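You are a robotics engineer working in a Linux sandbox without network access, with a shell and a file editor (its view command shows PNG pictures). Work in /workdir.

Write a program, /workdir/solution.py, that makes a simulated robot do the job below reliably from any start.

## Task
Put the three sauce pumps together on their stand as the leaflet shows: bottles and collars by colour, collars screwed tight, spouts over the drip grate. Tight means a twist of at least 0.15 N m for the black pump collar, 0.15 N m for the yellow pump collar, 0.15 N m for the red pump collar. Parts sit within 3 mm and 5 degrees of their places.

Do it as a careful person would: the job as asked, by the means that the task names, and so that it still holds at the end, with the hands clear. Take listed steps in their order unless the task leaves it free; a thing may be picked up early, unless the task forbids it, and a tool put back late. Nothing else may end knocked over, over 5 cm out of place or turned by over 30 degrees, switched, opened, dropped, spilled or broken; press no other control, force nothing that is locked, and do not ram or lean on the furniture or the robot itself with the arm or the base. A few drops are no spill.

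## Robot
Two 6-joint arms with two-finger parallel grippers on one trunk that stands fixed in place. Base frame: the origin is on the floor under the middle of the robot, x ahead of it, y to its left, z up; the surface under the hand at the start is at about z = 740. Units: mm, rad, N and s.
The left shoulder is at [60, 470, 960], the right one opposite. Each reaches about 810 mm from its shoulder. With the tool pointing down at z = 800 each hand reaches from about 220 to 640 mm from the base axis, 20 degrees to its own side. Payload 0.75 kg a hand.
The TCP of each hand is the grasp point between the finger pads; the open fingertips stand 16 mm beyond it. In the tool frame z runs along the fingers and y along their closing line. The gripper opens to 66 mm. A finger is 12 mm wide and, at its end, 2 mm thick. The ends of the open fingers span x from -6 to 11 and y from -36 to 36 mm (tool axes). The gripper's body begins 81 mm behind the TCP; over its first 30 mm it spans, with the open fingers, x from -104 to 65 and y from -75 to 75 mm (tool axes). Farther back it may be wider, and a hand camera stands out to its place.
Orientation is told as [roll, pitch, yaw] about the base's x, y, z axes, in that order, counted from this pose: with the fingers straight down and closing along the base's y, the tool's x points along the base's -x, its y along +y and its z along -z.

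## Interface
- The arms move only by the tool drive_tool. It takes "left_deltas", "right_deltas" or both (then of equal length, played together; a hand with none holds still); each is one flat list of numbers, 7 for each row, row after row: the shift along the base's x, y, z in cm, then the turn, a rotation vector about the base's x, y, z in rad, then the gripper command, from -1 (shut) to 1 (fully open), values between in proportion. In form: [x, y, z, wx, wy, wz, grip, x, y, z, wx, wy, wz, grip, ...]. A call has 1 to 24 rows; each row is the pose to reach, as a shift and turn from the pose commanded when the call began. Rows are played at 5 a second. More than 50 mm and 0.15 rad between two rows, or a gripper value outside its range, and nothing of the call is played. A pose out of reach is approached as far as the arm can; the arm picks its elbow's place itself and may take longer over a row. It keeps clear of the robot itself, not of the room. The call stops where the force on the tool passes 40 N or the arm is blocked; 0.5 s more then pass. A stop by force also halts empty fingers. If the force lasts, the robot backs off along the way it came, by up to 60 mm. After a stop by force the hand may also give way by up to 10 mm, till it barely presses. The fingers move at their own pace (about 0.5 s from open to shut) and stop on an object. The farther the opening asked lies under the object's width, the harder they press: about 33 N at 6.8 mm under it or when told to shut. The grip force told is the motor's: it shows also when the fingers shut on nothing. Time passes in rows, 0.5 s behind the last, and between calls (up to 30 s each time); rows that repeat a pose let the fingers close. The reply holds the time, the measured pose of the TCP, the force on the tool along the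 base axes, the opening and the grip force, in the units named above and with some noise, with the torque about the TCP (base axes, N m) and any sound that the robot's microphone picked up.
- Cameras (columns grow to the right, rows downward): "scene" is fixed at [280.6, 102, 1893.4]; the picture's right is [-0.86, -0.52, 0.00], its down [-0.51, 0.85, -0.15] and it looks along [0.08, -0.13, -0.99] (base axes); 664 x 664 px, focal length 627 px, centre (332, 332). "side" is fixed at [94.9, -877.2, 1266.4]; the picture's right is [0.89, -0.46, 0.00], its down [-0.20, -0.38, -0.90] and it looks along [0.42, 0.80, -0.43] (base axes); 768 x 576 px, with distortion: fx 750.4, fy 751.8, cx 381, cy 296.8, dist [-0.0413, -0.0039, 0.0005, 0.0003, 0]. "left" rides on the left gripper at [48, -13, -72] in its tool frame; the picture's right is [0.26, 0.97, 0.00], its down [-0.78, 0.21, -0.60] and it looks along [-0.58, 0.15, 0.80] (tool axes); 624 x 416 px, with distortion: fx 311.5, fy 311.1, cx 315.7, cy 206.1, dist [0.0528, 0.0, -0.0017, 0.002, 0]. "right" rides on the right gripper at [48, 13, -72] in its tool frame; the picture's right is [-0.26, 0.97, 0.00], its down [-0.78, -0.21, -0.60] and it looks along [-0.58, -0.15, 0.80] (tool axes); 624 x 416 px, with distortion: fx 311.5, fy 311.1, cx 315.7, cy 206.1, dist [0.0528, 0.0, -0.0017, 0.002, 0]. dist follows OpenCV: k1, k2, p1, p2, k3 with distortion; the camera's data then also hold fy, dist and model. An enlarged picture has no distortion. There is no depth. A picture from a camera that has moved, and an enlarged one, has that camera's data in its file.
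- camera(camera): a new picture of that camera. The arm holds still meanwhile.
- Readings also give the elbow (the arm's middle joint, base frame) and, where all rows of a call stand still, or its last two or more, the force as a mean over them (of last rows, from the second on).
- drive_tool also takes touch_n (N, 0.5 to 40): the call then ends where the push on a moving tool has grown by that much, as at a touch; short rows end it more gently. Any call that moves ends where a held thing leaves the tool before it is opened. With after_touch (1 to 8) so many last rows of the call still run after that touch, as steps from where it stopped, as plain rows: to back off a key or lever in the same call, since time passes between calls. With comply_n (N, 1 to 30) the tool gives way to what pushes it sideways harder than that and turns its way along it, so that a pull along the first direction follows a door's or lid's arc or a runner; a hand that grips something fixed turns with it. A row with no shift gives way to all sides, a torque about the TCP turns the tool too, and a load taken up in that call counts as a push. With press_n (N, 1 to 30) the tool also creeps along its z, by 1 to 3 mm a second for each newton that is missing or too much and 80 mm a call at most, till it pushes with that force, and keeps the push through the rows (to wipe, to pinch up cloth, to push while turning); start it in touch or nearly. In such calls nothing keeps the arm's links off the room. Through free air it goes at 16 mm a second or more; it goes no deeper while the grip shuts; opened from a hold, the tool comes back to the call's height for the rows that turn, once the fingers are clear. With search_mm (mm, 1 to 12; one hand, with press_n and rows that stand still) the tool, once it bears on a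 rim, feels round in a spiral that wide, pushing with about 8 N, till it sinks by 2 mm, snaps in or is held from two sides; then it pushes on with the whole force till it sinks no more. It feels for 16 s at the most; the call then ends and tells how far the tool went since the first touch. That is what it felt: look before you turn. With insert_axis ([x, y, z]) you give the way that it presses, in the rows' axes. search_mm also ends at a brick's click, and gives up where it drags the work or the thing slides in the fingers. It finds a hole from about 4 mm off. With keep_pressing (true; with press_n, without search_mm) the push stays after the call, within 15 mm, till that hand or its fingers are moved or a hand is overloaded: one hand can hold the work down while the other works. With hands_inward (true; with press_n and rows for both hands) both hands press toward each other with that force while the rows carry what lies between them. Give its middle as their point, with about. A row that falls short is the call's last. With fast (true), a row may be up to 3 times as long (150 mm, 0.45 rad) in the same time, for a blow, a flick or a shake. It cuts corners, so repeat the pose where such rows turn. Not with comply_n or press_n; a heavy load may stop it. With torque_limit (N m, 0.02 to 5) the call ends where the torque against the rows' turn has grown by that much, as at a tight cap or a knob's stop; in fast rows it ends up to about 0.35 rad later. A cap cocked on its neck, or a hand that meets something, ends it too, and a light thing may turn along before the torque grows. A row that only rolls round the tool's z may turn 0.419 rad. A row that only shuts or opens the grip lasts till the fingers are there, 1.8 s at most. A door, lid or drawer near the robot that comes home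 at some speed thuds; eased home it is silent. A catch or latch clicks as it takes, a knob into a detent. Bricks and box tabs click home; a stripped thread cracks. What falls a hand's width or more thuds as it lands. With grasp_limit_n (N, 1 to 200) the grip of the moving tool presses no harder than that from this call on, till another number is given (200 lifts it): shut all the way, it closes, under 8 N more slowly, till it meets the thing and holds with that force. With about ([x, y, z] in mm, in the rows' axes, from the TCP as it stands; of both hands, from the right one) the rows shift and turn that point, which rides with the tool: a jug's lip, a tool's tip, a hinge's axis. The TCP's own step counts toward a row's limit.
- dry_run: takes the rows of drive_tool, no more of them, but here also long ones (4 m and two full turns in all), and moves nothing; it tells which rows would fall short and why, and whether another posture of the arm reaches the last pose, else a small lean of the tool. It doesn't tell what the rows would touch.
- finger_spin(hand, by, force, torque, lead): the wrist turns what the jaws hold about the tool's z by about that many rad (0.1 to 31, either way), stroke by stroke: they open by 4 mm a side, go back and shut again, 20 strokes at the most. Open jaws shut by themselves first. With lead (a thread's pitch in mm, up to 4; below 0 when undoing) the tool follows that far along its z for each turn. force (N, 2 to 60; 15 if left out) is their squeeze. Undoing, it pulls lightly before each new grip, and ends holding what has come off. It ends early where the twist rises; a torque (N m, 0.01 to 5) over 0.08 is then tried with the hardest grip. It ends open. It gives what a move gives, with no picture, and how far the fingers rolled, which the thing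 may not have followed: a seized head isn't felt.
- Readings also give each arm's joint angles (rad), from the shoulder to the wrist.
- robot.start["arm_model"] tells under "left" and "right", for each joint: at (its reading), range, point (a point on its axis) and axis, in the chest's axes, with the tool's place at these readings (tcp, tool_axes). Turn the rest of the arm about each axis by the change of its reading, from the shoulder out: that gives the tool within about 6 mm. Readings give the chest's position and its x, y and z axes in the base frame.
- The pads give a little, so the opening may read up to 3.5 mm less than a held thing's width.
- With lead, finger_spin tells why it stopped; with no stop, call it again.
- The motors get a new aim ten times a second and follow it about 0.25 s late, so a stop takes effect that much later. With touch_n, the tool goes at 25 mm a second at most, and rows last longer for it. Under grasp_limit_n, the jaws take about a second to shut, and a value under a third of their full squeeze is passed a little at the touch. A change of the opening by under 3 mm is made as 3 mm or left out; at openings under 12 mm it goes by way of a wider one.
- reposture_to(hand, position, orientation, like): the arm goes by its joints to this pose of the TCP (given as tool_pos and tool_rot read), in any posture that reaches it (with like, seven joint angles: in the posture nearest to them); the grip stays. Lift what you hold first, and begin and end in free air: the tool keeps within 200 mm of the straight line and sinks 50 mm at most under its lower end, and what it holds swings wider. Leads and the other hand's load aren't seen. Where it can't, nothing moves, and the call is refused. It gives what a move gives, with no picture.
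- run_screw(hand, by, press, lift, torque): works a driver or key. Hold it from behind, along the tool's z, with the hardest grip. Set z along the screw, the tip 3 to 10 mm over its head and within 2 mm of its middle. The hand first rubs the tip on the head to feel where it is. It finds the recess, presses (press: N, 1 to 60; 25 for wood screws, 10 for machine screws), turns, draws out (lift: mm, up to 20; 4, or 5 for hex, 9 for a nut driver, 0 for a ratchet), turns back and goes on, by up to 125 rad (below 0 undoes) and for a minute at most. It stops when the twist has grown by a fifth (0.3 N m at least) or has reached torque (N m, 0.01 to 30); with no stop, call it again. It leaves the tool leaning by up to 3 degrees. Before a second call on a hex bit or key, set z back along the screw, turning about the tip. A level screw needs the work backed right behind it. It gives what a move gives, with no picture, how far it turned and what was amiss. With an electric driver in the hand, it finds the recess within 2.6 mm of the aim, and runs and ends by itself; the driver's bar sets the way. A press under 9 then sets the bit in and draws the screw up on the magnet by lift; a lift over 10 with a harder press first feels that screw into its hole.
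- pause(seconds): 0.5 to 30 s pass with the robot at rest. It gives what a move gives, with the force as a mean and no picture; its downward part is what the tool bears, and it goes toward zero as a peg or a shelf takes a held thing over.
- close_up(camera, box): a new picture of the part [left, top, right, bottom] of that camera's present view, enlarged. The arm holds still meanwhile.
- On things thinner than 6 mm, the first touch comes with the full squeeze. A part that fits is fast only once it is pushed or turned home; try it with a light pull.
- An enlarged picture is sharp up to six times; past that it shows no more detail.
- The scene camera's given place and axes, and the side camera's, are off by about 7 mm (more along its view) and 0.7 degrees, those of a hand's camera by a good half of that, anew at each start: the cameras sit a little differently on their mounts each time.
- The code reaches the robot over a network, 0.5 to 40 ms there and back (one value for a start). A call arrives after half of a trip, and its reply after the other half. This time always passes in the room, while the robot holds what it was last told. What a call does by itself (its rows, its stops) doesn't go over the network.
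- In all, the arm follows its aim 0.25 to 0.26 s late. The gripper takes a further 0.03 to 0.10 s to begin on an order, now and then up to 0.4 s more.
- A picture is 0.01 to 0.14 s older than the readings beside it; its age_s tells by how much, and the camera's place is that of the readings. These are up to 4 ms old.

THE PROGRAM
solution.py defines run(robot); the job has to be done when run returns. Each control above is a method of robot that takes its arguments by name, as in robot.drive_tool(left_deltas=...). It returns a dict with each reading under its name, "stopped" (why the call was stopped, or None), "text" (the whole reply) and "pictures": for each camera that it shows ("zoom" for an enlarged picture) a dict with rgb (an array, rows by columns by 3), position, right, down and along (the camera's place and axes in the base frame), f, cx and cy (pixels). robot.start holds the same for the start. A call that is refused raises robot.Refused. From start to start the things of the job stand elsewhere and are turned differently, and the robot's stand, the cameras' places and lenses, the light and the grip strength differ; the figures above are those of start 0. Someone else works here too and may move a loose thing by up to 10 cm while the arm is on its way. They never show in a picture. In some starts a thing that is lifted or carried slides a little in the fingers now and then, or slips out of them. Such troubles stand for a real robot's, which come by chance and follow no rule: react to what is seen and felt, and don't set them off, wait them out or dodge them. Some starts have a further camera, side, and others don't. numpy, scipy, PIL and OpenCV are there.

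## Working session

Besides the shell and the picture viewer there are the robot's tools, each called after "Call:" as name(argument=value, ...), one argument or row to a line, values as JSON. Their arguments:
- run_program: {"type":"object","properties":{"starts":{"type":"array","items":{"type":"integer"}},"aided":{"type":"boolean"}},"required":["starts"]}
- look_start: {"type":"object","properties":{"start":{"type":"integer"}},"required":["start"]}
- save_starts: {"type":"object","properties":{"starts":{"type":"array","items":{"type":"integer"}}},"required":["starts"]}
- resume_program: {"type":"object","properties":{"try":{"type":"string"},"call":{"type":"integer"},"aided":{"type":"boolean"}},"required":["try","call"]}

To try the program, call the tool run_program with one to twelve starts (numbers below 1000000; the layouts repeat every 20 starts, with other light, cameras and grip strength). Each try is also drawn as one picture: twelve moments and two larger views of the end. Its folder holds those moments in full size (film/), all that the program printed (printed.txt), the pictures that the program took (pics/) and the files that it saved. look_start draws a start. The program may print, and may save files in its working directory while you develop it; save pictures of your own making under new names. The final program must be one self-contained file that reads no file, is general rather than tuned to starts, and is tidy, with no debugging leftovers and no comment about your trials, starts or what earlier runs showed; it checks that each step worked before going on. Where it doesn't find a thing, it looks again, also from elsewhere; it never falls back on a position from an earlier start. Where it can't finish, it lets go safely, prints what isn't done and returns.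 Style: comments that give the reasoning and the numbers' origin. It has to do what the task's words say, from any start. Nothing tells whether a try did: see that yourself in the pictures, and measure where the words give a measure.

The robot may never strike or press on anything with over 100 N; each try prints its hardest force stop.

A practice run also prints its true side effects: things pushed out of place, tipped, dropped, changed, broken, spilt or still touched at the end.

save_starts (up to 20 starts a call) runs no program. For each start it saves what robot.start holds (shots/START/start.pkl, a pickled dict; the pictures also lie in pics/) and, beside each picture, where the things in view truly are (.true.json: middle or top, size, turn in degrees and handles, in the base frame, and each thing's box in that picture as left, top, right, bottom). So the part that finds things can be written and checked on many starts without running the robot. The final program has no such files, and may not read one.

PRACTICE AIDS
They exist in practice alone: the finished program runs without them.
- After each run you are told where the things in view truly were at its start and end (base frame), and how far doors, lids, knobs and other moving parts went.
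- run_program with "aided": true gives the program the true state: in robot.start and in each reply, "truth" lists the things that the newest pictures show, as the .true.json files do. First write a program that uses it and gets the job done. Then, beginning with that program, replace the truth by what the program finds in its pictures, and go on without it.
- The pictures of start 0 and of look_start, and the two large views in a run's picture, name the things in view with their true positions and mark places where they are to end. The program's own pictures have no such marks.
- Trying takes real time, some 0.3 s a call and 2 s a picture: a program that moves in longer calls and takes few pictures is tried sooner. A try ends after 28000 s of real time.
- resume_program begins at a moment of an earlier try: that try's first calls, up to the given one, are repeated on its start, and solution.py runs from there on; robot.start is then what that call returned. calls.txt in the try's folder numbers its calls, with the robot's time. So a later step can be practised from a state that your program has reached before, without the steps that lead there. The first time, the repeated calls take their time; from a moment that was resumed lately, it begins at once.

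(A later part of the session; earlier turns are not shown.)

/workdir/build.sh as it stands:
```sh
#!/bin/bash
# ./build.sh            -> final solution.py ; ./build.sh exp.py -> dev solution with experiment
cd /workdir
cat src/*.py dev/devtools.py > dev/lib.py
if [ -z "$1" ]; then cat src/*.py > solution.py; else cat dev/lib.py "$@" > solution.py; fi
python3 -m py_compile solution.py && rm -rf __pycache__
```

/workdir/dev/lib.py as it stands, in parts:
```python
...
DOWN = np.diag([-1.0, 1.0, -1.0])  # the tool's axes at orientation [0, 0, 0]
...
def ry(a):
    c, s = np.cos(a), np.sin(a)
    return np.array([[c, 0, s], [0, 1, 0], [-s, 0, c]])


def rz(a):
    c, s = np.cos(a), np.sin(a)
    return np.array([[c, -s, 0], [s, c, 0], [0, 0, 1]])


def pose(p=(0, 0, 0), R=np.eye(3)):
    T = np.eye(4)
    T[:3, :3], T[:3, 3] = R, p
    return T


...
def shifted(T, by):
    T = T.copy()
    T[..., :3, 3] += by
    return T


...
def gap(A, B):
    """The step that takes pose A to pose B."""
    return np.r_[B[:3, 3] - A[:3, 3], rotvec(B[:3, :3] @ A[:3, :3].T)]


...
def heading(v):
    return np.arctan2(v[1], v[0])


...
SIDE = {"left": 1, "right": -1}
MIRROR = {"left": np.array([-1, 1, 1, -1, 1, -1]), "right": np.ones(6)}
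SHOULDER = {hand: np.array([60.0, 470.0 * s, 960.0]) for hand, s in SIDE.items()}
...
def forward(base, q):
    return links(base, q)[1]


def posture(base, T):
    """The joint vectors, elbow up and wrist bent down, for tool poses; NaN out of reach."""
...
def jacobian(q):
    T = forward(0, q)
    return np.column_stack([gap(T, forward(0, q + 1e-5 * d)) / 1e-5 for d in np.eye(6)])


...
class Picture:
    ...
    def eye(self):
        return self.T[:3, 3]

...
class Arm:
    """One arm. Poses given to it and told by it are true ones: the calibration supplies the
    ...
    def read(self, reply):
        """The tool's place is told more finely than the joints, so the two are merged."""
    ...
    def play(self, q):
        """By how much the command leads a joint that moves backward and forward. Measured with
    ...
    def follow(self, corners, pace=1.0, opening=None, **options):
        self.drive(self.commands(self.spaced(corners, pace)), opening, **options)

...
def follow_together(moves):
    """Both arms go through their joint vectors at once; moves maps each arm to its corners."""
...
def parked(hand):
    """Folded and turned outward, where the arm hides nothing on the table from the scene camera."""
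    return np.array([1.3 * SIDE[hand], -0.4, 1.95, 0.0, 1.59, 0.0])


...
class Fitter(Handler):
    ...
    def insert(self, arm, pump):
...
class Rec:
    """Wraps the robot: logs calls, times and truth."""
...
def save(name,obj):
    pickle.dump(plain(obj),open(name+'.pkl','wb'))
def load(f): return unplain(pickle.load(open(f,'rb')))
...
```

View /workdir/pics/a.png

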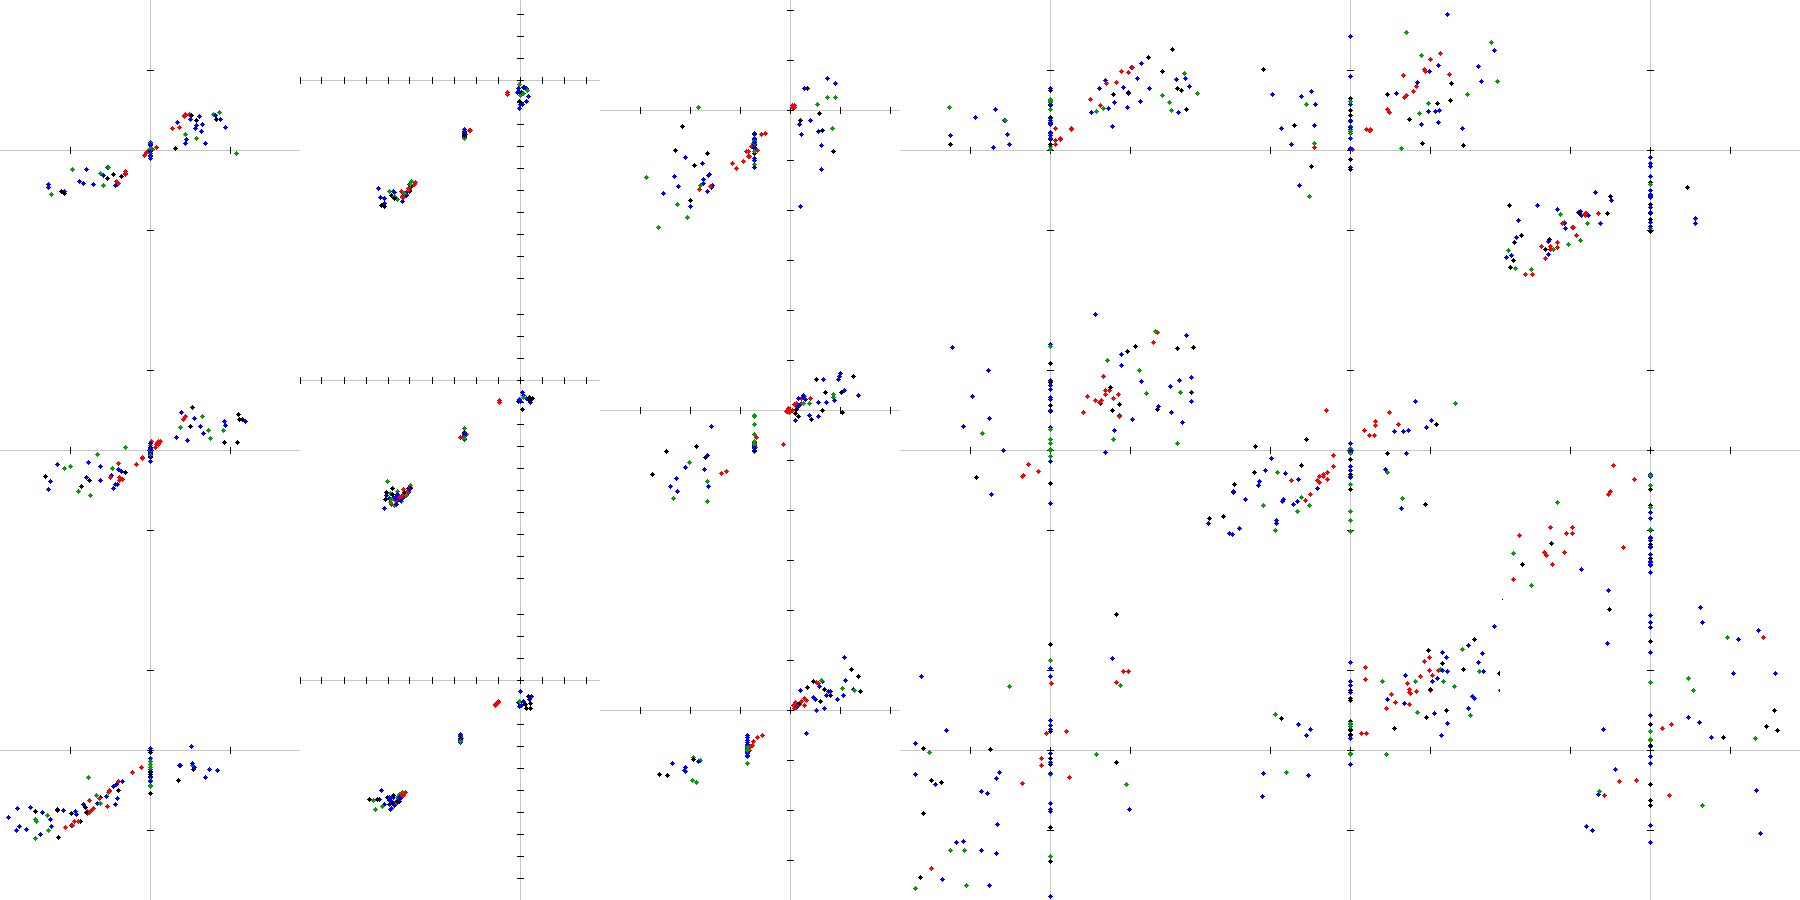

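```bash
cd /workdir; cat > dev/an31.py <<'E'
from v1 import *
rec=load('runs/025_start5/rec.pkl')
np.set_printoptions(precision=1,suppress=True,linewidth=200)
R=[r for r in rec if r['p'][1]==20]
for r in R[:48]:
    J=jacobian(r['q']); tau=J.T@np.r_[r['F'][:3]/1000,r['F'][3:]]
    d=gap(forward(0,r['q0']),forward(0,r['q'])); dc=gap(forward(0,r['c0']),forward(0,r['c']))
    print(r['tag'][0],r['n'],'dc',(1000*(r['c']-r['c0'])).round(0).astype(int),'dq',(1000*(r['q']-r['q0'])).round(0).astype(int),'lag',(1000*(r['c']-r['q'])).round(0).astype(int),'tau',(tau*[10,10,10,100,100,100]).round(0).astype(int),'move',d*[1,1,1,1000,1000,1000] if r['tag']=='hold' else '')
E
python3 dev/an31.py
```

```text
h 1 dc [0 0 0 0 0 0] dq [ 0 -1  2  2 -3 -3] lag [  1 -53   2   7  -4 -10] tau [-2  9 19  4 90  6] move [-0.2  0.2 -0.   1.6 -1.4  1.8]
h 3 dc [0 0 0 0 0 0] dq [0 0 0 0 0 0] lag [  1 -53   2   7  -4 -10] tau [ -1  -5  -9   3 -40   2] move [-0.  -0.   0.1  0.  -0.  -0. ]
h 1 dc [0 0 0 0 0 0] dq [0 0 0 0 0 0] lag [  1 -53   2   7  -4 -10] tau [ -6  -1  -6  -4 -24   5] move [ 0.   0.  -0.1 -0.   0.   0. ]
h 3 dc [0 0 0 0 0 0] dq [ 0  0  1 -1 -1  1] lag [  1 -53   1   7  -3 -10] tau [ -1  -4  -9   5 -40   5] move [-0.1 -0.1 -0.1 -0.  -0.1 -0.2]
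h 1 dc [0 0 0 0 0 0] dq [0 0 0 0 0 0] lag [  1 -53   1   7  -3 -10] tau [ -9  -6 -10 -10 -41   5] move [0. 0. 0. 0. 0. 0.]
h 3 dc [0 0 0 0 0 0] dq [0 0 0 0 0 0] lag [  1 -53   1   7  -3 -10] tau [ -1   0  -6   5 -30   6] move [ 0.   0.  -0.1 -0.   0.   0. ]
s 1 dc [-6  2 -8  1 -3  5] dq [ 0  0  0 -2 -3 12] lag [ -5 -51  -7  11  -4 -18] tau [  8  27   3  11 -18  -1] move 
s 1 dc [  5  54  14 -20   4   9] dq [  0  11   6 -16   0   6] lag [  0  -8   1   7   0 -15] tau [  -5  -29  -27   -5 -111    4] move 
s 2 dc [  7 -50 -18  -7  13  15] dq [ 2 -7  2  0  7  4] lag [  4 -52 -18   0   6  -4] tau [ -4  39  24 -16  54 -10] move 
s 4 dc [-4  1 -6  6 -6  4] dq [  1  -1 -16   1   9  11] lag [ -1 -49  -8   6  -9 -11] tau [  1  45  35   3 101  -2] move 
s 1 dc [  1  24  -9 -13   2  -3] dq [  0  -1  -5 -18   0   8] lag [  0 -24 -12  10  -6 -22] tau [ -8  18  37  -4 202   4] move 
s 1 dc [  0 -32  14 -10  13   2] dq [ 0 -3  0 -6  7 -3] lag [  0 -53   2   6   0 -17] tau [  -6   14  -30   -4 -233    7] move 
s 2 dc [  0  -3   6  10 -10   5] dq [ 0 -5  6 15 -4 -5] lag [  0 -51   2   1  -7  -7] tau [   2    3  -45   -2 -268   -1] move 
s 4 dc [ 0 55  8 -1  7 -7] dq [  0  12  11 -11   1   5] lag [  0  -8   0  11  -1 -19] tau [  1 -30 -27  -3 -86  -2] move 
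s 1 dc [  4  13   1 -11 -12  19] dq [  2  15   3 -13  -7  20] lag [  2 -10  -2  13  -6 -20] tau [ -7  -6  16   0 102   7] move 
s 1 dc [-14 -15   8  14  14  20] dq [-8  2  4 23  2  3] lag [ -4 -27   2   5   6  -3] tau [   4  -13  -29   -7 -170   -9] move 
h 1 dc [0 0 0 0 0 0] dq [-2 -1  1 -2  3  9] lag [ -2 -26   1   7   3 -12] tau [ -7  -7 -13  -7 -83   4] move [ 0.9 -1.5 -0.3 -0.6  4.3 -8.9]
h 3 dc [0 0 0 0 0 0] dq [ 0  0  1 -2  0  2] lag [ -2 -26   0   9   4 -14] tau [ -2  -5 -12  -2 -81   3] move [ 0.1 -0.2 -0.2 -0.8 -0.8 -0.6]
s 2 dc [ -3 -31   3  -9 -10 -16] dq [ -2   0   0   0   1 -18] lag [ -2 -57   3   0  -8 -12] tau [  6  19 -10   2 -89  -6] move 
s 4 dc [ 13  32 -30  18  -8  12] dq [ 10  -1 -15  11  -7  14] lag [  1 -24 -13   7  -8 -14] tau [  1  23  40  -5 211  -9] move 
s 1 dc [  6 -37   6   4  19 -17] dq [  5  -8  -1   3   7 -12] lag [  2 -53  -7   9   4 -19] tau [ -4  31   0   5 -81   9] move 
s 1 dc [-2 -7 -1  9 -4 -8] dq [ 1 -5  0  3  2 -4] lag [ -1 -54  -7  14  -2 -22] tau [ -3  26   0   1 -43   4] move 
s 2 dc [  8  29  -9 -23   2   5] dq [  5  -3  -2 -10   0  -4] lag [  2 -22 -14   2   0 -13] tau [ -6   9  26   1 152   6] move 
s 4 dc [-16  21  -3   6   0   1] dq [-10   9  -7   3   3  -1] lag [ -3 -10  -9   5  -3 -12] tau [  0   5  32   6 191   3] move 
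s 1 dc [ -1 -15  12   4  -6  12] dq [ 0  0  0 -3  0 12] lag [ -4 -25   3  12  -9 -12] tau [  6  -7 -13   0 -77  -7] move 
s 1 dc [ 14 -31 -19  -2  16  12] dq [  6   0 -13   6  14  11] lag [  3 -56  -3   4  -7 -11] tau [ 0 44 31  0 87 -1] move 
s 2 dc [-12   1  -4  -4   7  -7] dq [-4 -1 -6 -9 10  3] lag [ -5 -54  -1   9 -10 -21] tau [ 3 37 21 14 38  3] move 
s 4 dc [ 5 29  8  2 -2  0] dq [-1  0  7 -2 -9  1] lag [  1 -25   0  13  -3 -21] tau [ -5  -3  -4  -4 -37   4] move 
h 1 dc [0 0 0 0 0 0] dq [ 0  0  1 -1  0  1] lag [  1 -24  -1  13  -3 -22] tau [  3   2  -1  12 -26   6] move [-0.1 -0.1 -0.1 -0.4  0.  -0.1]
h 3 dc [0 0 0 0 0 0] dq [ 0  0  0 -1  1  1] lag [  0 -25   0  15  -4 -23] tau [ -3  -4  -4  -2 -31   4] move [-0.1 -0.  -0.2 -1.   0.2 -0.2]
s 1 dc [ -5 -31  -7 -15  -3   0] dq [-2 -1  0 -9  0 -5] lag [ -3 -55  -7   9  -7 -18] tau [-1 37 18  1 37  1] move 
s 1 dc [-3 57  0 -9 -8 18] dq [-2  9 -1 -8 -5 14] lag [ -4  -7  -6   8 -10 -14] tau [  0  -1  27   3 189  -1] move 
s 2 dc [ -7 -47  -1  -8  10 -15] dq [ -8   1  -6  -1   8 -15] lag [ -2 -55  -1   1  -8 -14] tau [ 4 39 30  4 87 -7] move 
s 4 dc [ 2 30  8 15 -7 -4] dq [ 0 -1  4  3 -9  0] lag [  0 -24   3  13  -5 -19] tau [   3  -19  -32   -6 -141   -4] move 
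s 1 dc [ -8 -32 -11  12  -9  19] dq [-6 -1  0 18 -4 14] lag [ -2 -55  -7   7 -11 -14] tau [10 35 17  9 47 -7] move 
s 1 dc [ 14  -3  14  -7  11 -17] dq [  8  -4   0  -3   3 -17] lag [  4 -54   6   3  -3 -13] tau [  -4   18  -21    3 -189   12] move 
s 2 dc [ -4   3 -13  18   3  13] dq [ 0  0 -1 11  0 12] lag [  0 -51  -6   9   0 -12] tau [  -1   20  -11  -14 -112   -9] move 
s 4 dc [ 12 -11  19  -9 -18  12] dq [ 8 -7  6 -5 -9 10] lag [  4 -54   7   5  -9 -10] tau [   0    6  -42   -7 -260   -3] move 
s 1 dc [-4 54  7 10 14 10] dq [ 0  9 11 10  3 11] lag [  0  -9   3   5   2 -11] tau [  8 -25 -22  -1 -98 -13] move 
s 1 dc [  0 -53  -1  -5  -2 -29] dq [  0  -3   1   1   2 -36] lag [  0 -58   1  -1  -2  -5] tau [  6  31   0   3 -79  -6] move 
h 1 dc [0 0 0 0 0 0] dq [-1 -2  0  1  0 -3] lag [  1 -57   1  -3  -2  -2] tau [   2   25  -11   -1 -130   -4] move [ 0.4 -0.1  1.2  1.5 -1.4  0.7]
h 3 dc [0 0 0 0 0 0] dq [ 0 -2  2 -1 -1  2] lag [  1 -55  -1  -2  -1  -4] tau [   3   23  -14   -1 -147   -3] move [-0.3 -0.1  0.6  1.4 -0.7 -0.6]
s 2 dc [ -7  56   9   2   1 -16] dq [ -6   9   5  -1   4 -10] lag [ -1  -8   3   1  -4 -10] tau [  6 -29 -24   5 -78  -3] move 
s 4 dc [ 12 -50   1  12 -10  10] dq [  7  -8   6   8 -10   7] lag [  4 -49  -2   5  -4  -7] tau [  -1    8  -37   -3 -236    0] move 
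s 1 dc [-8 24  6  1 -6  7] dq [  0  -1   5 -11  -8  22] lag [ -4 -24  -1  17  -3 -22] tau [  -1  -19  -35    4 -160    6] move 
s 1 dc [  8  25  -6 -17  -9  -7] dq [ -1   7   1   7  -7 -24] lag [ 5 -6 -8 -7 -4 -5] tau [ -5 -16   1  -4  60   4] move 
s 2 dc [  3 -54   1  14   9 -10] dq [  6 -14   1  -4   8   2] lag [  1 -46  -8  11  -3 -17] tau [  -2    7  -38  -18 -233   -9] move 
s 4 dc [  4  21   1 -11  -9  17] dq [  2  -1   1  -6 -12  12] lag [  3 -24  -8   6   0 -12] tau [  0   0 -10   6 -46   4] move 
```

```bash
cd /workdir; cat > dev/an32.py <<'E'
from v1 import *
rec=load('runs/025_start5/rec.pkl')
np.set_printoptions(precision=2,suppress=True,linewidth=200)
for p in (-60,20,100):
    R=[r for r in rec if r['p'][1]==p and r['tag']=='step']
    c,q0,q=[np.array([r[k] for r in R]) for k in ('c','q0','q')]
    def pred(x): return np.clip(q0,c-x[6:]/1000,c-x[:6]/1000)
    x0=np.r_[-3,-50,-8,-5,-5,-5,3,-5,2,5,5,5.]
    x=least_squares(lambda x:(pred(x)-q).ravel()*1000,x0).x
    res=(q-pred(x)); J=jacobian(q.mean(0)); cart=res@J.T*[1,1,1,1000,1000,1000]
    print('q',q.mean(0),'\nback',x[:6],'ahead',x[6:],'\n sd joint',res.std(0)*1000,'cart',cart.std(0),'auto',np.array([np.corrcoef(cart[1:,k],cart[:-1,k])[0,1] for k in range(6)]))
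    for n in (1,2,4): print('  n',n,cart[[r['n']==n for r in R]].std(0))
    print(np.corrcoef(res.T))
    # regress on the step
    dc=np.array([r['c']-r['c0'] for r in R]); A=np.column_stack([dc*1000,(c-q0-(x[:6]+x[6:])/2000)*1000,np.ones(len(R))])
    W=np.linalg.lstsq(A,res*1000,rcond=None)[0]; r2=res*1000-A@W; print('after regression',r2.std(0),(r2@J.T/1000*[1,1,1,1000,1000,1000]).std(0))
E
python3 dev/an32.py
```

```text
q [ 0.89  0.7   0.98 -0.03  1.49 -0.78] 
back [ -3.9  -53.4  -13.86   3.35   3.24 -11.78] ahead [ 2.74 -6.65 -2.36  7.77  7.11 -6.71] 
 sd joint [1.05 2.08 4.66 2.14 4.03 2.39] cart [0.6  0.6  1.26 2.99 2.63 2.18] auto [ 0.06 -0.08 -0.01 -0.07 -0.05 -0.15]
  n 1 [0.51 0.65 1.22 2.91 2.61 2.12]
  n 2 [0.79 0.49 1.42 2.83 2.72 1.9 ]
  n 4 [0.5  0.57 1.02 3.23 2.37 2.37]
[[ 1.    0.03 -0.1  -0.41  0.16  0.36]
 [ 0.03  1.   -0.5  -0.05  0.52 -0.07]
 [-0.1  -0.5   1.    0.2  -0.8  -0.01]
 [-0.41 -0.05  0.2   1.   -0.25 -0.44]
 [ 0.16  0.52 -0.8  -0.25  1.    0.08]
 [ 0.36 -0.07 -0.01 -0.44  0.08  1.  ]]
after regression [0.87 1.74 4.3  1.72 3.56 2.02] [0.52 0.54 1.14 2.61 2.19 1.8 ]
q [ 0.98  0.49  1.46 -0.03  0.56  0.07] 
back [ -3.32 -53.51 -12.18   4.14  -5.94 -16.13] ahead [ 2.95 -8.88  2.81  8.39 -1.72  5.  ] 
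 sd joint [1.13 1.78 2.79 4.75 3.57 7.63] cart [0.54 0.63 1.16 3.53 3.97 5.18] auto [-0.09 -0.06  0.02 -0.13 -0.08  0.04]
  n 1 [0.5  0.64 1.1  3.6  4.08 5.39]
  n 2 [0.59 0.55 1.48 3.98 3.44 5.37]
  n 4 [0.56 0.63 0.79 2.6  4.1  4.41]
[[ 1.    0.01 -0.1  -0.57  0.03  0.41]
 [ 0.01  1.   -0.3  -0.08  0.13  0.1 ]
 [-0.1  -0.3   1.    0.01 -0.6   0.02]
 [-0.57 -0.08  0.01  1.   -0.01 -0.55]
 [ 0.03  0.13 -0.6  -0.01  1.    0.01]
 [ 0.41  0.1   0.02 -0.55  0.01  1.  ]]
after regression [1.04 1.46 2.4  4.37 3.04 4.82] [0.48 0.51 0.89 2.62 2.54 2.52]
q [ 1.04  0.65  1.47 -3.06  0.27  3.05] 
back [ -8.77 -55.14 -11.72 -10.24   2.73  -2.7 ] ahead [ -2.44 -10.02   4.11   6.7    8.88   9.84] 
 sd joint [ 1.34  1.69  1.97 11.4   3.47 13.69] cart [0.58 0.53 1.21 5.58 7.43 3.58] auto [0.27 0.22 0.13 0.21 0.37 0.06]
  n 1 [0.53 0.56 1.31 5.15 6.47 3.11]
  n 2 [0.66 0.41 1.06 3.86 5.15 3.47]
  n 4 [ 0.58  0.57  1.11  7.55 10.58  4.4 ]
[[ 1.    0.12 -0.16  0.67 -0.04 -0.55]
 [ 0.12  1.   -0.23 -0.01  0.13  0.09]
 [-0.16 -0.23  1.    0.03  0.35  0.08]
 [ 0.67 -0.01  0.03  1.    0.   -0.75]
 [-0.04  0.13  0.35  0.    1.    0.16]
 [-0.55  0.09  0.08 -0.75  0.16  1.  ]]
after regression [ 1.08  1.46  1.77  8.87  3.25 11.63] [0.5  0.45 0.98 5.05 6.53 2.92]
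```

```bash
cd /workdir; cat > dev/e9.py <<'E'
def run(robot):
    robot=Rec(robot); A={h:Arm(robot,h) for h in SIDE}; rng=np.random.default_rng(0); rec=[]
    follow_together({a:[parked(h)] for h,a in A.items()})
    for h,a in A.items():
      s_=SIDE[h]
      for p,tilt,yaw in (((400,60,930),0.0,0.8),((400,-20,940),0.7,0),((420,-100,960),1.2,0),((330,350,930),0,0),((500,400,930),0.2,0),((680,300,930),0.5,0.5)):
        p=np.array(p,float)*[1,s_,1]; r=heading(p-SHOULDER[h]); T=pose(p,rz(r)@ry(-tilt)@rz(yaw)@DOWN)
        a.follow([posture(a.base,shifted(T,Z*30)),posture(a.base,T)]); q0=a.motors.copy(); cmd=a.motors+a.lag
        told=forward(SHOULDER[h],cmd); like=np.insert(a.motors*MIRROR[h],2,0)
        r=robot.reposture_to(hand=h,position=told[:3,3].tolist(),orientation=Rotation.from_matrix(told[:3,:3]@DOWN).as_euler('xyz').tolist(),like=like.tolist()); a.read(r)
        rec.append(dict(tag='re',h=h,n=1,c0=cmd,c=cmd,q0=q0,q=a.motors.copy(),p=p,t=r['t']))
        def go(c,n,tag):
            nonlocal cmd
            path=list(np.linspace(cmd,c,n+1)[1:])
            if tag=='two': path=path+[c]
            start=forward(0,cmd); steps=[gap(start,forward(0,q)) for q in path]
            before=a.motors.copy()
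            r=a.robot.drive_tool(**{h+'_deltas':[float(v) for s in steps for v in (*s[:3]/10,*s[3:],0.)]}); a.read(r)
            rec.append(dict(tag=tag,h=h,n=n,c0=cmd,c=c,q0=before,q=a.motors.copy(),p=p,t=r['t'])); cmd=c; a.lag=cmd-a.motors
        back,ahead=a.play(a.q)
        for k in range(20):
            s=rng.choice([-1,1],6); want=rng.uniform(0.003,0.012,6)*s+0.3*(q0-a.motors)
            go(a.motors+want+np.where(want>0,ahead,back),2,['step','two'][k%2])
      a.follow([a.q-np.eye(6)[1]*.2,parked(h)])
    save('rec',rec)
E
./build.sh dev/e9.py
```

```text
(no output)
```

Call:
run_program(
  starts=[5,0,3,6],
  aided=true,
)

```text
start 5: the program crashed; ended at 72 s after 51 calls; force stops 0; side effects: none; picture: runs/026_start5/film.png
truly, at the start (base frame, mm): sauce stand middle [497.0, -22.0, 757.0], turned -91.0 degrees; black sauce bottle middle [651.0, 333.0, 795.0], turned -136.0 degrees; pump barrel middle [605.0, -419.0, 758.0], turned 22.0 degrees; pump spring middle [336.0, -131.0, 751.0], turned 105.0 degrees; pump head middle [494.0, -397.0, 775.0], turned -168.0 degrees; yellow sauce bottle middle [609.0, 223.0, 799.0], turned 4.0 degrees; pump barrel middle [644.0, -335.0, 749.0], turned -2.0 degrees; pump spring middle [502.0, -185.0, 759.0], turned 91.0 degrees; pump head middle [397.0, -405.0, 757.0], turned -82.0 degrees; red sauce bottle middle [558.0, 398.0, 799.0], turned -89.0 degrees; pump barrel middle [641.0, -255.0, 753.0], turned 103.0 degrees; pump spring middle [444.0, -262.0, 759.0], turned -35.0 degrees; pump head middle [362.0, -183.0, 753.0], turned -116.0 degrees; drip gutter middle [404.0, 311.0, 756.0], turned -89.0 degrees; drip grate middle [337.0, 311.0, 758.0], turned -89.0 degrees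; black pump collar middle [478.0, 248.0, 760.0], turned -176.0 degrees
truly, at the end (base frame, mm): sauce stand middle [497.0, -22.0, 757.0], turned -91.0 degrees; black sauce bottle middle [651.0, 333.0, 795.0], turned -136.0 degrees; pump barrel middle [605.0, -419.0, 758.0], turned 22.0 degrees; pump spring middle [336.0, -131.0, 751.0], turned 105.0 degrees; pump head middle [494.0, -397.0, 775.0], turned -168.0 degrees; yellow sauce bottle middle [609.0, 223.0, 799.0], turned 4.0 degrees; pump barrel middle [644.0, -335.0, 749.0], turned -2.0 degrees; pump spring middle [502.0, -185.0, 759.0], turned 91.0 degrees; pump head middle [397.0, -405.0, 757.0], turned -82.0 degrees; red sauce bottle middle [558.0, 398.0, 799.0], turned -89.0 degrees; pump barrel middle [641.0, -255.0, 753.0], turned 103.0 degrees; pump spring middle [444.0, -262.0, 759.0], turned -35.0 degrees; pump head middle [362.0, -183.0, 753.0], turned -116.0 degrees; drip gutter middle [404.0, 311.0, 756.0], turned -89.0 degrees; drip grate middle [337.0, 311.0, 758.0], turned -89.0 degrees; black pump collar middle [478.0, 248.0, 760.0], turned -176.0 degrees
Traceback (most recent call last):
  File "solution.py", line 2119, in run
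    a.follow([posture(a.base,shifted(T,Z*30)),posture(a.base,T)]); q0=a.motors.copy(); cmd=a.motors+a.lag
    ~~~~~~~~^^^^^^^^^^^^^^^^^^^^^^^^^^^^^^^^^^^^^^^^^^^^^^^^^^^^^
  File "solution.py", line 917, in follow
    self.drive(self.commands(self.spaced(corners, pace)), opening, **options)
    ~~~~~~~~~~^^^^^^^^^^^^^^^^^^^^^^^^^^^^^^^^^^^^^^^^^^^^^^^^^^^^^^^^^^^^^^^
  File "solution.py", line 891, in drive
    reply = self.robot.drive_tool(**{self.hand + "_deltas": self.rows(part)}, **options)
  File "solution.py", line 2018, in call
    r=f(**kw)
Refused: row 1 steps farther than a row can; nothing moved

start 0: the program crashed; ended at 72 s after 51 calls; force stops 0; side effects: none; picture: runs/026_start0/film.png
truly, at the start (base frame, mm): sauce stand middle [502.0, 7.0, 757.0], turned -91.0 degrees; black sauce bottle middle [572.0, 291.0, 799.0], turned -92.0 degrees; pump barrel middle [642.0, -202.0, 754.0], turned -56.0 degrees; pump spring middle [430.0, -352.0, 759.0], turned -127.0 degrees; pump head middle [379.0, -163.0, 752.0], turned -61.0 degrees; yellow sauce bottle middle [664.0, 252.0, 795.0], turned -102.0 degrees; pump barrel middle [623.0, -329.0, 757.0], turned -71.0 degrees; pump spring middle [280.0, -244.0, 746.0], turned -83.0 degrees; pump head middle [312.0, -326.0, 752.0], turned 69.0 degrees; red sauce bottle middle [599.0, 379.0, 799.0], turned 132.0 degrees; pump barrel middle [612.0, -424.0, 758.0], turned 17.0 degrees; pump spring middle [324.0, -268.0, 759.0], turned -80.0 degrees; pump head middle [448.0, -262.0, 755.0], turned 173.0 degrees; drip gutter middle [429.0, 344.0, 756.0], turned 91.0 degrees; drip grate middle [351.0, 300.0, 758.0], turned -92.0 degrees; black pump collar middle [491.0, 181.0,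 760.0], turned -15.0 degrees
truly, at the end (base frame, mm): sauce stand middle [502.0, 7.0, 757.0], turned -91.0 degrees; black sauce bottle middle [572.0, 291.0, 799.0], turned -92.0 degrees; pump barrel middle [642.0, -202.0, 754.0], turned -56.0 degrees; pump spring middle [430.0, -352.0, 759.0], turned -127.0 degrees; pump head middle [379.0, -163.0, 752.0], turned -61.0 degrees; yellow sauce bottle middle [664.0, 252.0, 795.0], turned -102.0 degrees; pump barrel middle [623.0, -329.0, 757.0], turned -71.0 degrees; pump spring middle [280.0, -244.0, 746.0], turned -83.0 degrees; pump head middle [312.0, -326.0, 752.0], turned 69.0 degrees; red sauce bottle middle [599.0, 379.0, 799.0], turned 132.0 degrees; pump barrel middle [612.0, -424.0, 758.0], turned 17.0 degrees; pump spring middle [324.0, -268.0, 759.0], turned -80.0 degrees; pump head middle [448.0, -262.0, 755.0], turned 173.0 degrees; drip gutter middle [429.0, 344.0, 756.0], turned 91.0 degrees; drip grate middle [351.0, 300.0, 758.0], turned -92.0 degrees; black pump collar middle [491.0, 181.0, 760.0], turned -15.0 degrees
Traceback (most recent call last):
  File "solution.py", line 2119, in run
    a.follow([posture(a.base,shifted(T,Z*30)),posture(a.base,T)]); q0=a.motors.copy(); cmd=a.motors+a.lag
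    ~~~~~~~~^^^^^^^^^^^^^^^^^^^^^^^^^^^^^^^^^^^^^^^^^^^^^^^^^^^^^
  File "solution.py", line 917, in follow
    self.drive(self.commands(self.spaced(corners, pace)), opening, **options)
    ~~~~~~~~~~^^^^^^^^^^^^^^^^^^^^^^^^^^^^^^^^^^^^^^^^^^^^^^^^^^^^^^^^^^^^^^^
  File "solution.py", line 891, in drive
    reply = self.robot.drive_tool(**{self.hand + "_deltas": self.rows(part)}, **options)
  File "solution.py", line 2018, in call
    r=f(**kw)
Refused: row 1 steps farther than a row can; nothing moved

start 3: the program crashed; ended at 73 s after 51 calls; force stops 0; side effects: none; picture: runs/026_start3/film.png
truly, at the start (base frame, mm): sauce stand middle [500.0, -10.0, 757.0], turned -90.0 degrees; black sauce bottle middle [662.0, 308.0, 795.0], turned -145.0 degrees; pump barrel middle [542.0, -200.0, 759.0], turned 156.0 degrees; pump spring middle [436.0, -330.0, 759.0], turned 63.0 degrees; pump head middle [493.0, -276.0, 761.0], turned 89.0 degrees; yellow sauce bottle middle [578.0, 189.0, 799.0], turned -82.0 degrees; pump barrel middle [651.0, -234.0, 749.0], turned -162.0 degrees; pump spring middle [394.0, -158.0, 751.0], turned 155.0 degrees; pump head middle [331.0, -99.0, 747.0], turned 140.0 degrees; red sauce bottle middle [564.0, 354.0, 799.0], turned 67.0 degrees; pump barrel middle [662.0, -290.0, 753.0], turned -96.0 degrees; pump spring middle [309.0, -213.0, 759.0], turned 61.0 degrees; pump head middle [429.0, -433.0, 755.0], turned -37.0 degrees; drip gutter middle [415.0, 320.0, 756.0], turned -93.0 degrees; drip grate middle [323.0, 322.0, 758.0], turned 90.0 degrees; black pump collar middle [480.0, 232.0, 760.0], turned -93.0 degrees
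truly, at the end (base frame, mm): sauce stand middle [500.0, -10.0, 757.0], turned -90.0 degrees; black sauce bottle middle [662.0, 308.0, 795.0], turned -145.0 degrees; pump barrel middle [542.0, -200.0, 759.0], turned 156.0 degrees; pump spring middle [436.0, -330.0, 759.0], turned 63.0 degrees; pump head middle [493.0, -276.0, 761.0], turned 89.0 degrees; yellow sauce bottle middle [578.0, 189.0, 799.0], turned -82.0 degrees; pump barrel middle [651.0, -234.0, 749.0], turned -162.0 degrees; pump spring middle [394.0, -158.0, 751.0], turned 155.0 degrees; pump head middle [331.0, -99.0, 747.0], turned 140.0 degrees; red sauce bottle middle [564.0, 354.0, 799.0], turned 67.0 degrees; pump barrel middle [662.0, -290.0, 753.0], turned -96.0 degrees; pump spring middle [309.0, -213.0, 759.0], turned 61.0 degrees; pump head middle [429.0, -433.0, 755.0], turned -37.0 degrees; drip gutter middle [415.0, 320.0, 756.0], turned -93.0 degrees; drip grate middle [323.0, 322.0, 758.0], turned 90.0 degrees; black pump collar middle [480.0, 232.0, 760.0], turned -93.0 degrees
Traceback (most recent call last):
  File "solution.py", line 2119, in run
    a.follow([posture(a.base,shifted(T,Z*30)),posture(a.base,T)]); q0=a.motors.copy(); cmd=a.motors+a.lag
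    ~~~~~~~~^^^^^^^^^^^^^^^^^^^^^^^^^^^^^^^^^^^^^^^^^^^^^^^^^^^^^
  File "solution.py", line 917, in follow
    self.drive(self.commands(self.spaced(corners, pace)), opening, **options)
    ~~~~~~~~~~^^^^^^^^^^^^^^^^^^^^^^^^^^^^^^^^^^^^^^^^^^^^^^^^^^^^^^^^^^^^^^^
  File "solution.py", line 891, in drive
    reply = self.robot.drive_tool(**{self.hand + "_deltas": self.rows(part)}, **options)
  File "solution.py", line 2018, in call
    r=f(**kw)
Refused: row 1 steps farther than a row can; nothing moved

start 6: the program crashed; ended at 73 s after 50 calls; force stops 0; side effects: none; picture: runs/026_start6/film.png
truly, at the start (base frame, mm): sauce stand middle [476.0, -9.0, 757.0], turned 18.0 degrees; black sauce bottle middle [564.0, 300.0, 799.0], turned -93.0 degrees; pump barrel middle [643.0, -316.0, 755.0], turned 35.0 degrees; pump spring middle [461.0, -159.0, 751.0], turned 125.0 degrees; pump head middle [338.0, -424.0, 753.0], turned -8.0 degrees; yellow sauce bottle middle [613.0, 208.0, 799.0], turned -128.0 degrees; pump barrel middle [607.0, -238.0, 757.0], turned 16.0 degrees; pump spring middle [292.0, -282.0, 751.0], turned -80.0 degrees; pump head middle [455.0, -310.0, 777.0], turned -90.0 degrees; red sauce bottle middle [653.0, 334.0, 795.0], turned -114.0 degrees; pump barrel middle [571.0, -336.0, 782.0], turned 68.0 degrees; pump spring middle [409.0, -351.0, 759.0], turned -50.0 degrees; pump head middle [455.0, -395.0, 777.0], turned -90.0 degrees; drip gutter middle [409.0, 309.0, 756.0], turned -93.0 degrees; drip grate middle [343.0, 313.0, 758.0], turned -93.0 degrees; black pump collar middle [496.0, 202.0, 760.0], turned 85.0 degrees
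truly, at the end (base frame, mm): sauce stand middle [476.0, -9.0, 757.0], turned 18.0 degrees; black sauce bottle middle [564.0, 300.0, 799.0], turned -93.0 degrees; pump barrel middle [643.0, -316.0, 755.0], turned 35.0 degrees; pump spring middle [461.0, -159.0, 751.0], turned 125.0 degrees; pump head middle [338.0, -424.0, 753.0], turned -8.0 degrees; yellow sauce bottle middle [613.0, 208.0, 799.0], turned -128.0 degrees; pump barrel middle [607.0, -238.0, 757.0], turned 16.0 degrees; pump spring middle [292.0, -282.0, 751.0], turned -80.0 degrees; pump head middle [455.0, -310.0, 777.0], turned -90.0 degrees; red sauce bottle middle [653.0, 334.0, 795.0], turned -114.0 degrees; pump barrel middle [571.0, -336.0, 782.0], turned 68.0 degrees; pump spring middle [409.0, -351.0, 759.0], turned -50.0 degrees; pump head middle [455.0, -395.0, 777.0], turned -90.0 degrees; drip gutter middle [409.0, 309.0, 756.0], turned -93.0 degrees; drip grate middle [343.0, 313.0, 758.0], turned -93.0 degrees; black pump collar middle [496.0, 202.0, 760.0], turned 85.0 degrees
Traceback (most recent call last):
  File "solution.py", line 2119, in run
    a.follow([posture(a.base,shifted(T,Z*30)),posture(a.base,T)]); q0=a.motors.copy(); cmd=a.motors+a.lag
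    ~~~~~~~~^^^^^^^^^^^^^^^^^^^^^^^^^^^^^^^^^^^^^^^^^^^^^^^^^^^^^
  File "solution.py", line 917, in follow
    self.drive(self.commands(self.spaced(corners, pace)), opening, **options)
    ~~~~~~~~~~^^^^^^^^^^^^^^^^^^^^^^^^^^^^^^^^^^^^^^^^^^^^^^^^^^^^^^^^^^^^^^^
  File "solution.py", line 894, in drive
    raise Trouble(reply["stopped"])
<run_path>.Trouble: stopped in row 10 (left hand): the arm was blocked; the commanded pose is now the measured one
```

```bash
cd /workdir; sed -i 's/((420,-100,960),1.2,0),//' dev/e9.py; python3 - <<'E'
import sys; sys.path.insert(0,'dev')
from lib import *
for h in SIDE:
  for p,tilt,yaw in (((400,60,930),0.0,0.8),((400,-20,940),0.7,0),((330,350,930),0,0),((500,400,930),0.2,0),((680,300,930),0.5,0.5)):
    p=np.array(p,float)*[1,SIDE[h],1]; r=heading(p-SHOULDER[h]); T=pose(p,rz(r)@ry(-tilt)@rz(yaw)@DOWN); print(posture(SHOULDER[h],T),posture(SHOULDER[h],shifted(T,Z*30)))
E
cat >> dev/e9.py <<'E'
_run=run
def run(robot):
    try: _run(robot)
    except Exception as e: print(repr(e))
E
sed -i "s/      a.follow(\[a.q-np.eye(6)\[1\]\*.2,parked(h)\])/      save('rec',rec); a.follow([a.q-np.eye(6)[1]*.2,parked(h)])/" dev/e9.py; ./build.sh dev/e9.py
```

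```text
[-0.88  0.67  0.99 -0.    1.48 -0.8 ] [-0.88  0.67  0.9  -0.    1.57 -0.8 ]
[-0.96  0.47  1.47  0.    0.5  -0.  ] [-0.96  0.43  1.42  0.    0.59  0.  ]
[-0.42 -0.11  2.14 -0.    1.1  -0.  ] [-0.42 -0.15  2.08 -0.    1.21  0.  ]
[-0.16  0.23  1.72  0.    0.99 -0.  ] [-0.16  0.2   1.66  0.    1.08 -0.  ]
[-0.27  0.75  0.92 -0.    0.96 -0.5 ] [-0.27  0.74  0.84 -0.    1.05 -0.5 ]
[ 0.88  0.67  0.99 -0.    1.48 -0.8 ] [ 0.88  0.67  0.9  -0.    1.57 -0.8 ]
[ 0.96  0.47  1.47 -0.    0.5   0.  ] [ 0.96  0.43  1.42 -0.    0.59 -0.  ]
[ 0.42 -0.11  2.14  0.    1.1   0.  ] [ 0.42 -0.15  2.08  0.    1.21 -0.  ]
[ 0.16  0.23  1.72 -0.    0.99  0.  ] [ 0.16  0.2   1.66 -0.    1.08  0.  ]
[ 0.27  0.75  0.92 -0.    0.96 -0.5 ] [ 0.27  0.74  0.84 -0.    1.05 -0.5 ]
```

Call:
run_program(
  starts=[5,0,3],
  aided=true,
)

```text
start 5: the program ran to its end; ended at 267 s after 228 calls; force stops 0; side effects: none; picture: runs/027_start5/film.png
truly, at the start (base frame, mm): sauce stand middle [497.0, -22.0, 757.0], turned -91.0 degrees; black sauce bottle middle [651.0, 333.0, 795.0], turned -136.0 degrees; pump barrel middle [605.0, -419.0, 758.0], turned 22.0 degrees; pump spring middle [336.0, -131.0, 751.0], turned 105.0 degrees; pump head middle [494.0, -397.0, 775.0], turned -168.0 degrees; yellow sauce bottle middle [609.0, 223.0, 799.0], turned 4.0 degrees; pump barrel middle [644.0, -335.0, 749.0], turned -2.0 degrees; pump spring middle [502.0, -185.0, 759.0], turned 91.0 degrees; pump head middle [397.0, -405.0, 757.0], turned -82.0 degrees; red sauce bottle middle [558.0, 398.0, 799.0], turned -89.0 degrees; pump barrel middle [641.0, -255.0, 753.0], turned 103.0 degrees; pump spring middle [444.0, -262.0, 759.0], turned -35.0 degrees; pump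 head middle [362.0, -183.0, 753.0], turned -116.0 degrees; drip gutter middle [404.0, 311.0, 756.0], turned -89.0 degrees; drip grate middle [337.0, 311.0, 758.0], turned -89.0 degrees; black pump collar middle [478.0, 248.0, 760.0], turned -176.0 degrees
truly, at the end (base frame, mm): sauce stand middle [497.0, -22.0, 757.0], turned -91.0 degrees; black sauce bottle middle [651.0, 333.0, 795.0], turned -136.0 degrees; pump barrel middle [605.0, -419.0, 758.0], turned 22.0 degrees; pump spring middle [336.0, -131.0, 751.0], turned 105.0 degrees; pump head middle [494.0, -397.0, 775.0], turned -168.0 degrees; yellow sauce bottle middle [609.0, 223.0, 799.0], turned 4.0 degrees; pump barrel middle [644.0, -335.0, 749.0], turned -2.0 degrees; pump spring middle [502.0, -185.0, 759.0], turned 91.0 degrees; pump head middle [397.0, -405.0, 757.0], turned -82.0 degrees; red sauce bottle middle [558.0, 398.0, 799.0], turned -89.0 degrees; pump barrel middle [641.0, -255.0, 753.0], turned 103.0 degrees; pump spring middle [444.0, -262.0, 759.0], turned -35.0 degrees; pump head middle [362.0, -183.0, 753.0], turned -116.0 degrees; drip gutter middle [404.0, 311.0, 756.0], turned -89.0 degrees; drip grate middle [337.0, 311.0, 758.0], turned -89.0 degrees; black pump collar middle [478.0, 248.0, 760.0], turned -176.0 degrees

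start 0: the program ran to its end; ended at 270 s after 228 calls; force stops 0; side effects: none; picture: runs/027_start0/film.png
truly, at the start (base frame, mm): sauce stand middle [502.0, 7.0, 757.0], turned -91.0 degrees; black sauce bottle middle [572.0, 291.0, 799.0], turned -92.0 degrees; pump barrel middle [642.0, -202.0, 754.0], turned -56.0 degrees; pump spring middle [430.0, -352.0, 759.0], turned -127.0 degrees; pump head middle [379.0, -163.0, 752.0], turned -61.0 degrees; yellow sauce bottle middle [664.0, 252.0, 795.0], turned -102.0 degrees; pump barrel middle [623.0, -329.0, 757.0], turned -71.0 degrees; pump spring middle [280.0, -244.0, 746.0], turned -83.0 degrees; pump head middle [312.0, -326.0, 752.0], turned 69.0 degrees; red sauce bottle middle [599.0, 379.0, 799.0], turned 132.0 degrees; pump barrel middle [612.0, -424.0, 758.0], turned 17.0 degrees; pump spring middle [324.0, -268.0, 759.0], turned -80.0 degrees; pump head middle [448.0, -262.0, 755.0], turned 173.0 degrees; drip gutter middle [429.0, 344.0, 756.0], turned 91.0 degrees; drip grate middle [351.0, 300.0, 758.0], turned -92.0 degrees; black pump collar middle [491.0, 181.0, 760.0], turned -15.0 degrees
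truly, at the end (base frame, mm): sauce stand middle [502.0, 7.0, 757.0], turned -91.0 degrees; black sauce bottle middle [572.0, 291.0, 799.0], turned -92.0 degrees; pump barrel middle [642.0, -202.0, 754.0], turned -56.0 degrees; pump spring middle [430.0, -352.0, 759.0], turned -127.0 degrees; pump head middle [379.0, -163.0, 752.0], turned -61.0 degrees; yellow sauce bottle middle [664.0, 252.0, 795.0], turned -102.0 degrees; pump barrel middle [623.0, -329.0, 757.0], turned -71.0 degrees; pump spring middle [280.0, -244.0, 746.0], turned -83.0 degrees; pump head middle [312.0, -326.0, 752.0], turned 69.0 degrees; red sauce bottle middle [599.0, 379.0, 799.0], turned 132.0 degrees; pump barrel middle [612.0, -424.0, 758.0], turned 17.0 degrees; pump spring middle [324.0, -268.0, 759.0], turned -80.0 degrees; pump head middle [448.0, -262.0, 755.0], turned 173.0 degrees; drip gutter middle [429.0, 344.0, 756.0], turned 91.0 degrees; drip grate middle [351.0, 300.0, 758.0], turned -92.0 degrees; black pump collar middle [491.0, 181.0, 760.0], turned -15.0 degrees

start 3: the program ran to its end; ended at 271 s after 228 calls; force stops 0; side effects: none; picture: runs/027_start3/film.png
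truly, at the start (base frame, mm): sauce stand middle [500.0, -10.0, 757.0], turned -90.0 degrees; black sauce bottle middle [662.0, 308.0, 795.0], turned -145.0 degrees; pump barrel middle [542.0, -200.0, 759.0], turned 156.0 degrees; pump spring middle [436.0, -330.0, 759.0], turned 63.0 degrees; pump head middle [493.0, -276.0, 761.0], turned 89.0 degrees; yellow sauce bottle middle [578.0, 189.0, 799.0], turned -82.0 degrees; pump barrel middle [651.0, -234.0, 749.0], turned -162.0 degrees; pump spring middle [394.0, -158.0, 751.0], turned 155.0 degrees; pump head middle [331.0, -99.0, 747.0], turned 140.0 degrees; red sauce bottle middle [564.0, 354.0, 799.0], turned 67.0 degrees; pump barrel middle [662.0, -290.0, 753.0], turned -96.0 degrees; pump spring middle [309.0, -213.0, 759.0], turned 61.0 degrees; pump head middle [429.0, -433.0, 755.0], turned -37.0 degrees; drip gutter middle [415.0, 320.0, 756.0], turned -93.0 degrees; drip grate middle [323.0, 322.0, 758.0], turned 90.0 degrees; black pump collar middle [480.0, 232.0, 760.0], turned -93.0 degrees
truly, at the end (base frame, mm): sauce stand middle [500.0, -10.0, 757.0], turned -90.0 degrees; black sauce bottle middle [662.0, 308.0, 795.0], turned -145.0 degrees; pump barrel middle [542.0, -200.0, 759.0], turned 156.0 degrees; pump spring middle [436.0, -330.0, 759.0], turned 63.0 degrees; pump head middle [493.0, -276.0, 761.0], turned 89.0 degrees; yellow sauce bottle middle [578.0, 189.0, 799.0], turned -82.0 degrees; pump barrel middle [651.0, -234.0, 749.0], turned -162.0 degrees; pump spring middle [394.0, -158.0, 751.0], turned 155.0 degrees; pump head middle [331.0, -99.0, 747.0], turned 140.0 degrees; red sauce bottle middle [564.0, 354.0, 799.0], turned 67.0 degrees; pump barrel middle [662.0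, -290.0, 753.0], turned -96.0 degrees; pump spring middle [309.0, -213.0, 759.0], turned 61.0 degrees; pump head middle [429.0, -433.0, 755.0], turned -37.0 degrees; drip gutter middle [415.0, 320.0, 756.0], turned -93.0 degrees; drip grate middle [323.0, 322.0, 758.0], turned 90.0 degrees; black pump collar middle [480.0, 232.0, 760.0], turned -93.0 degrees
```

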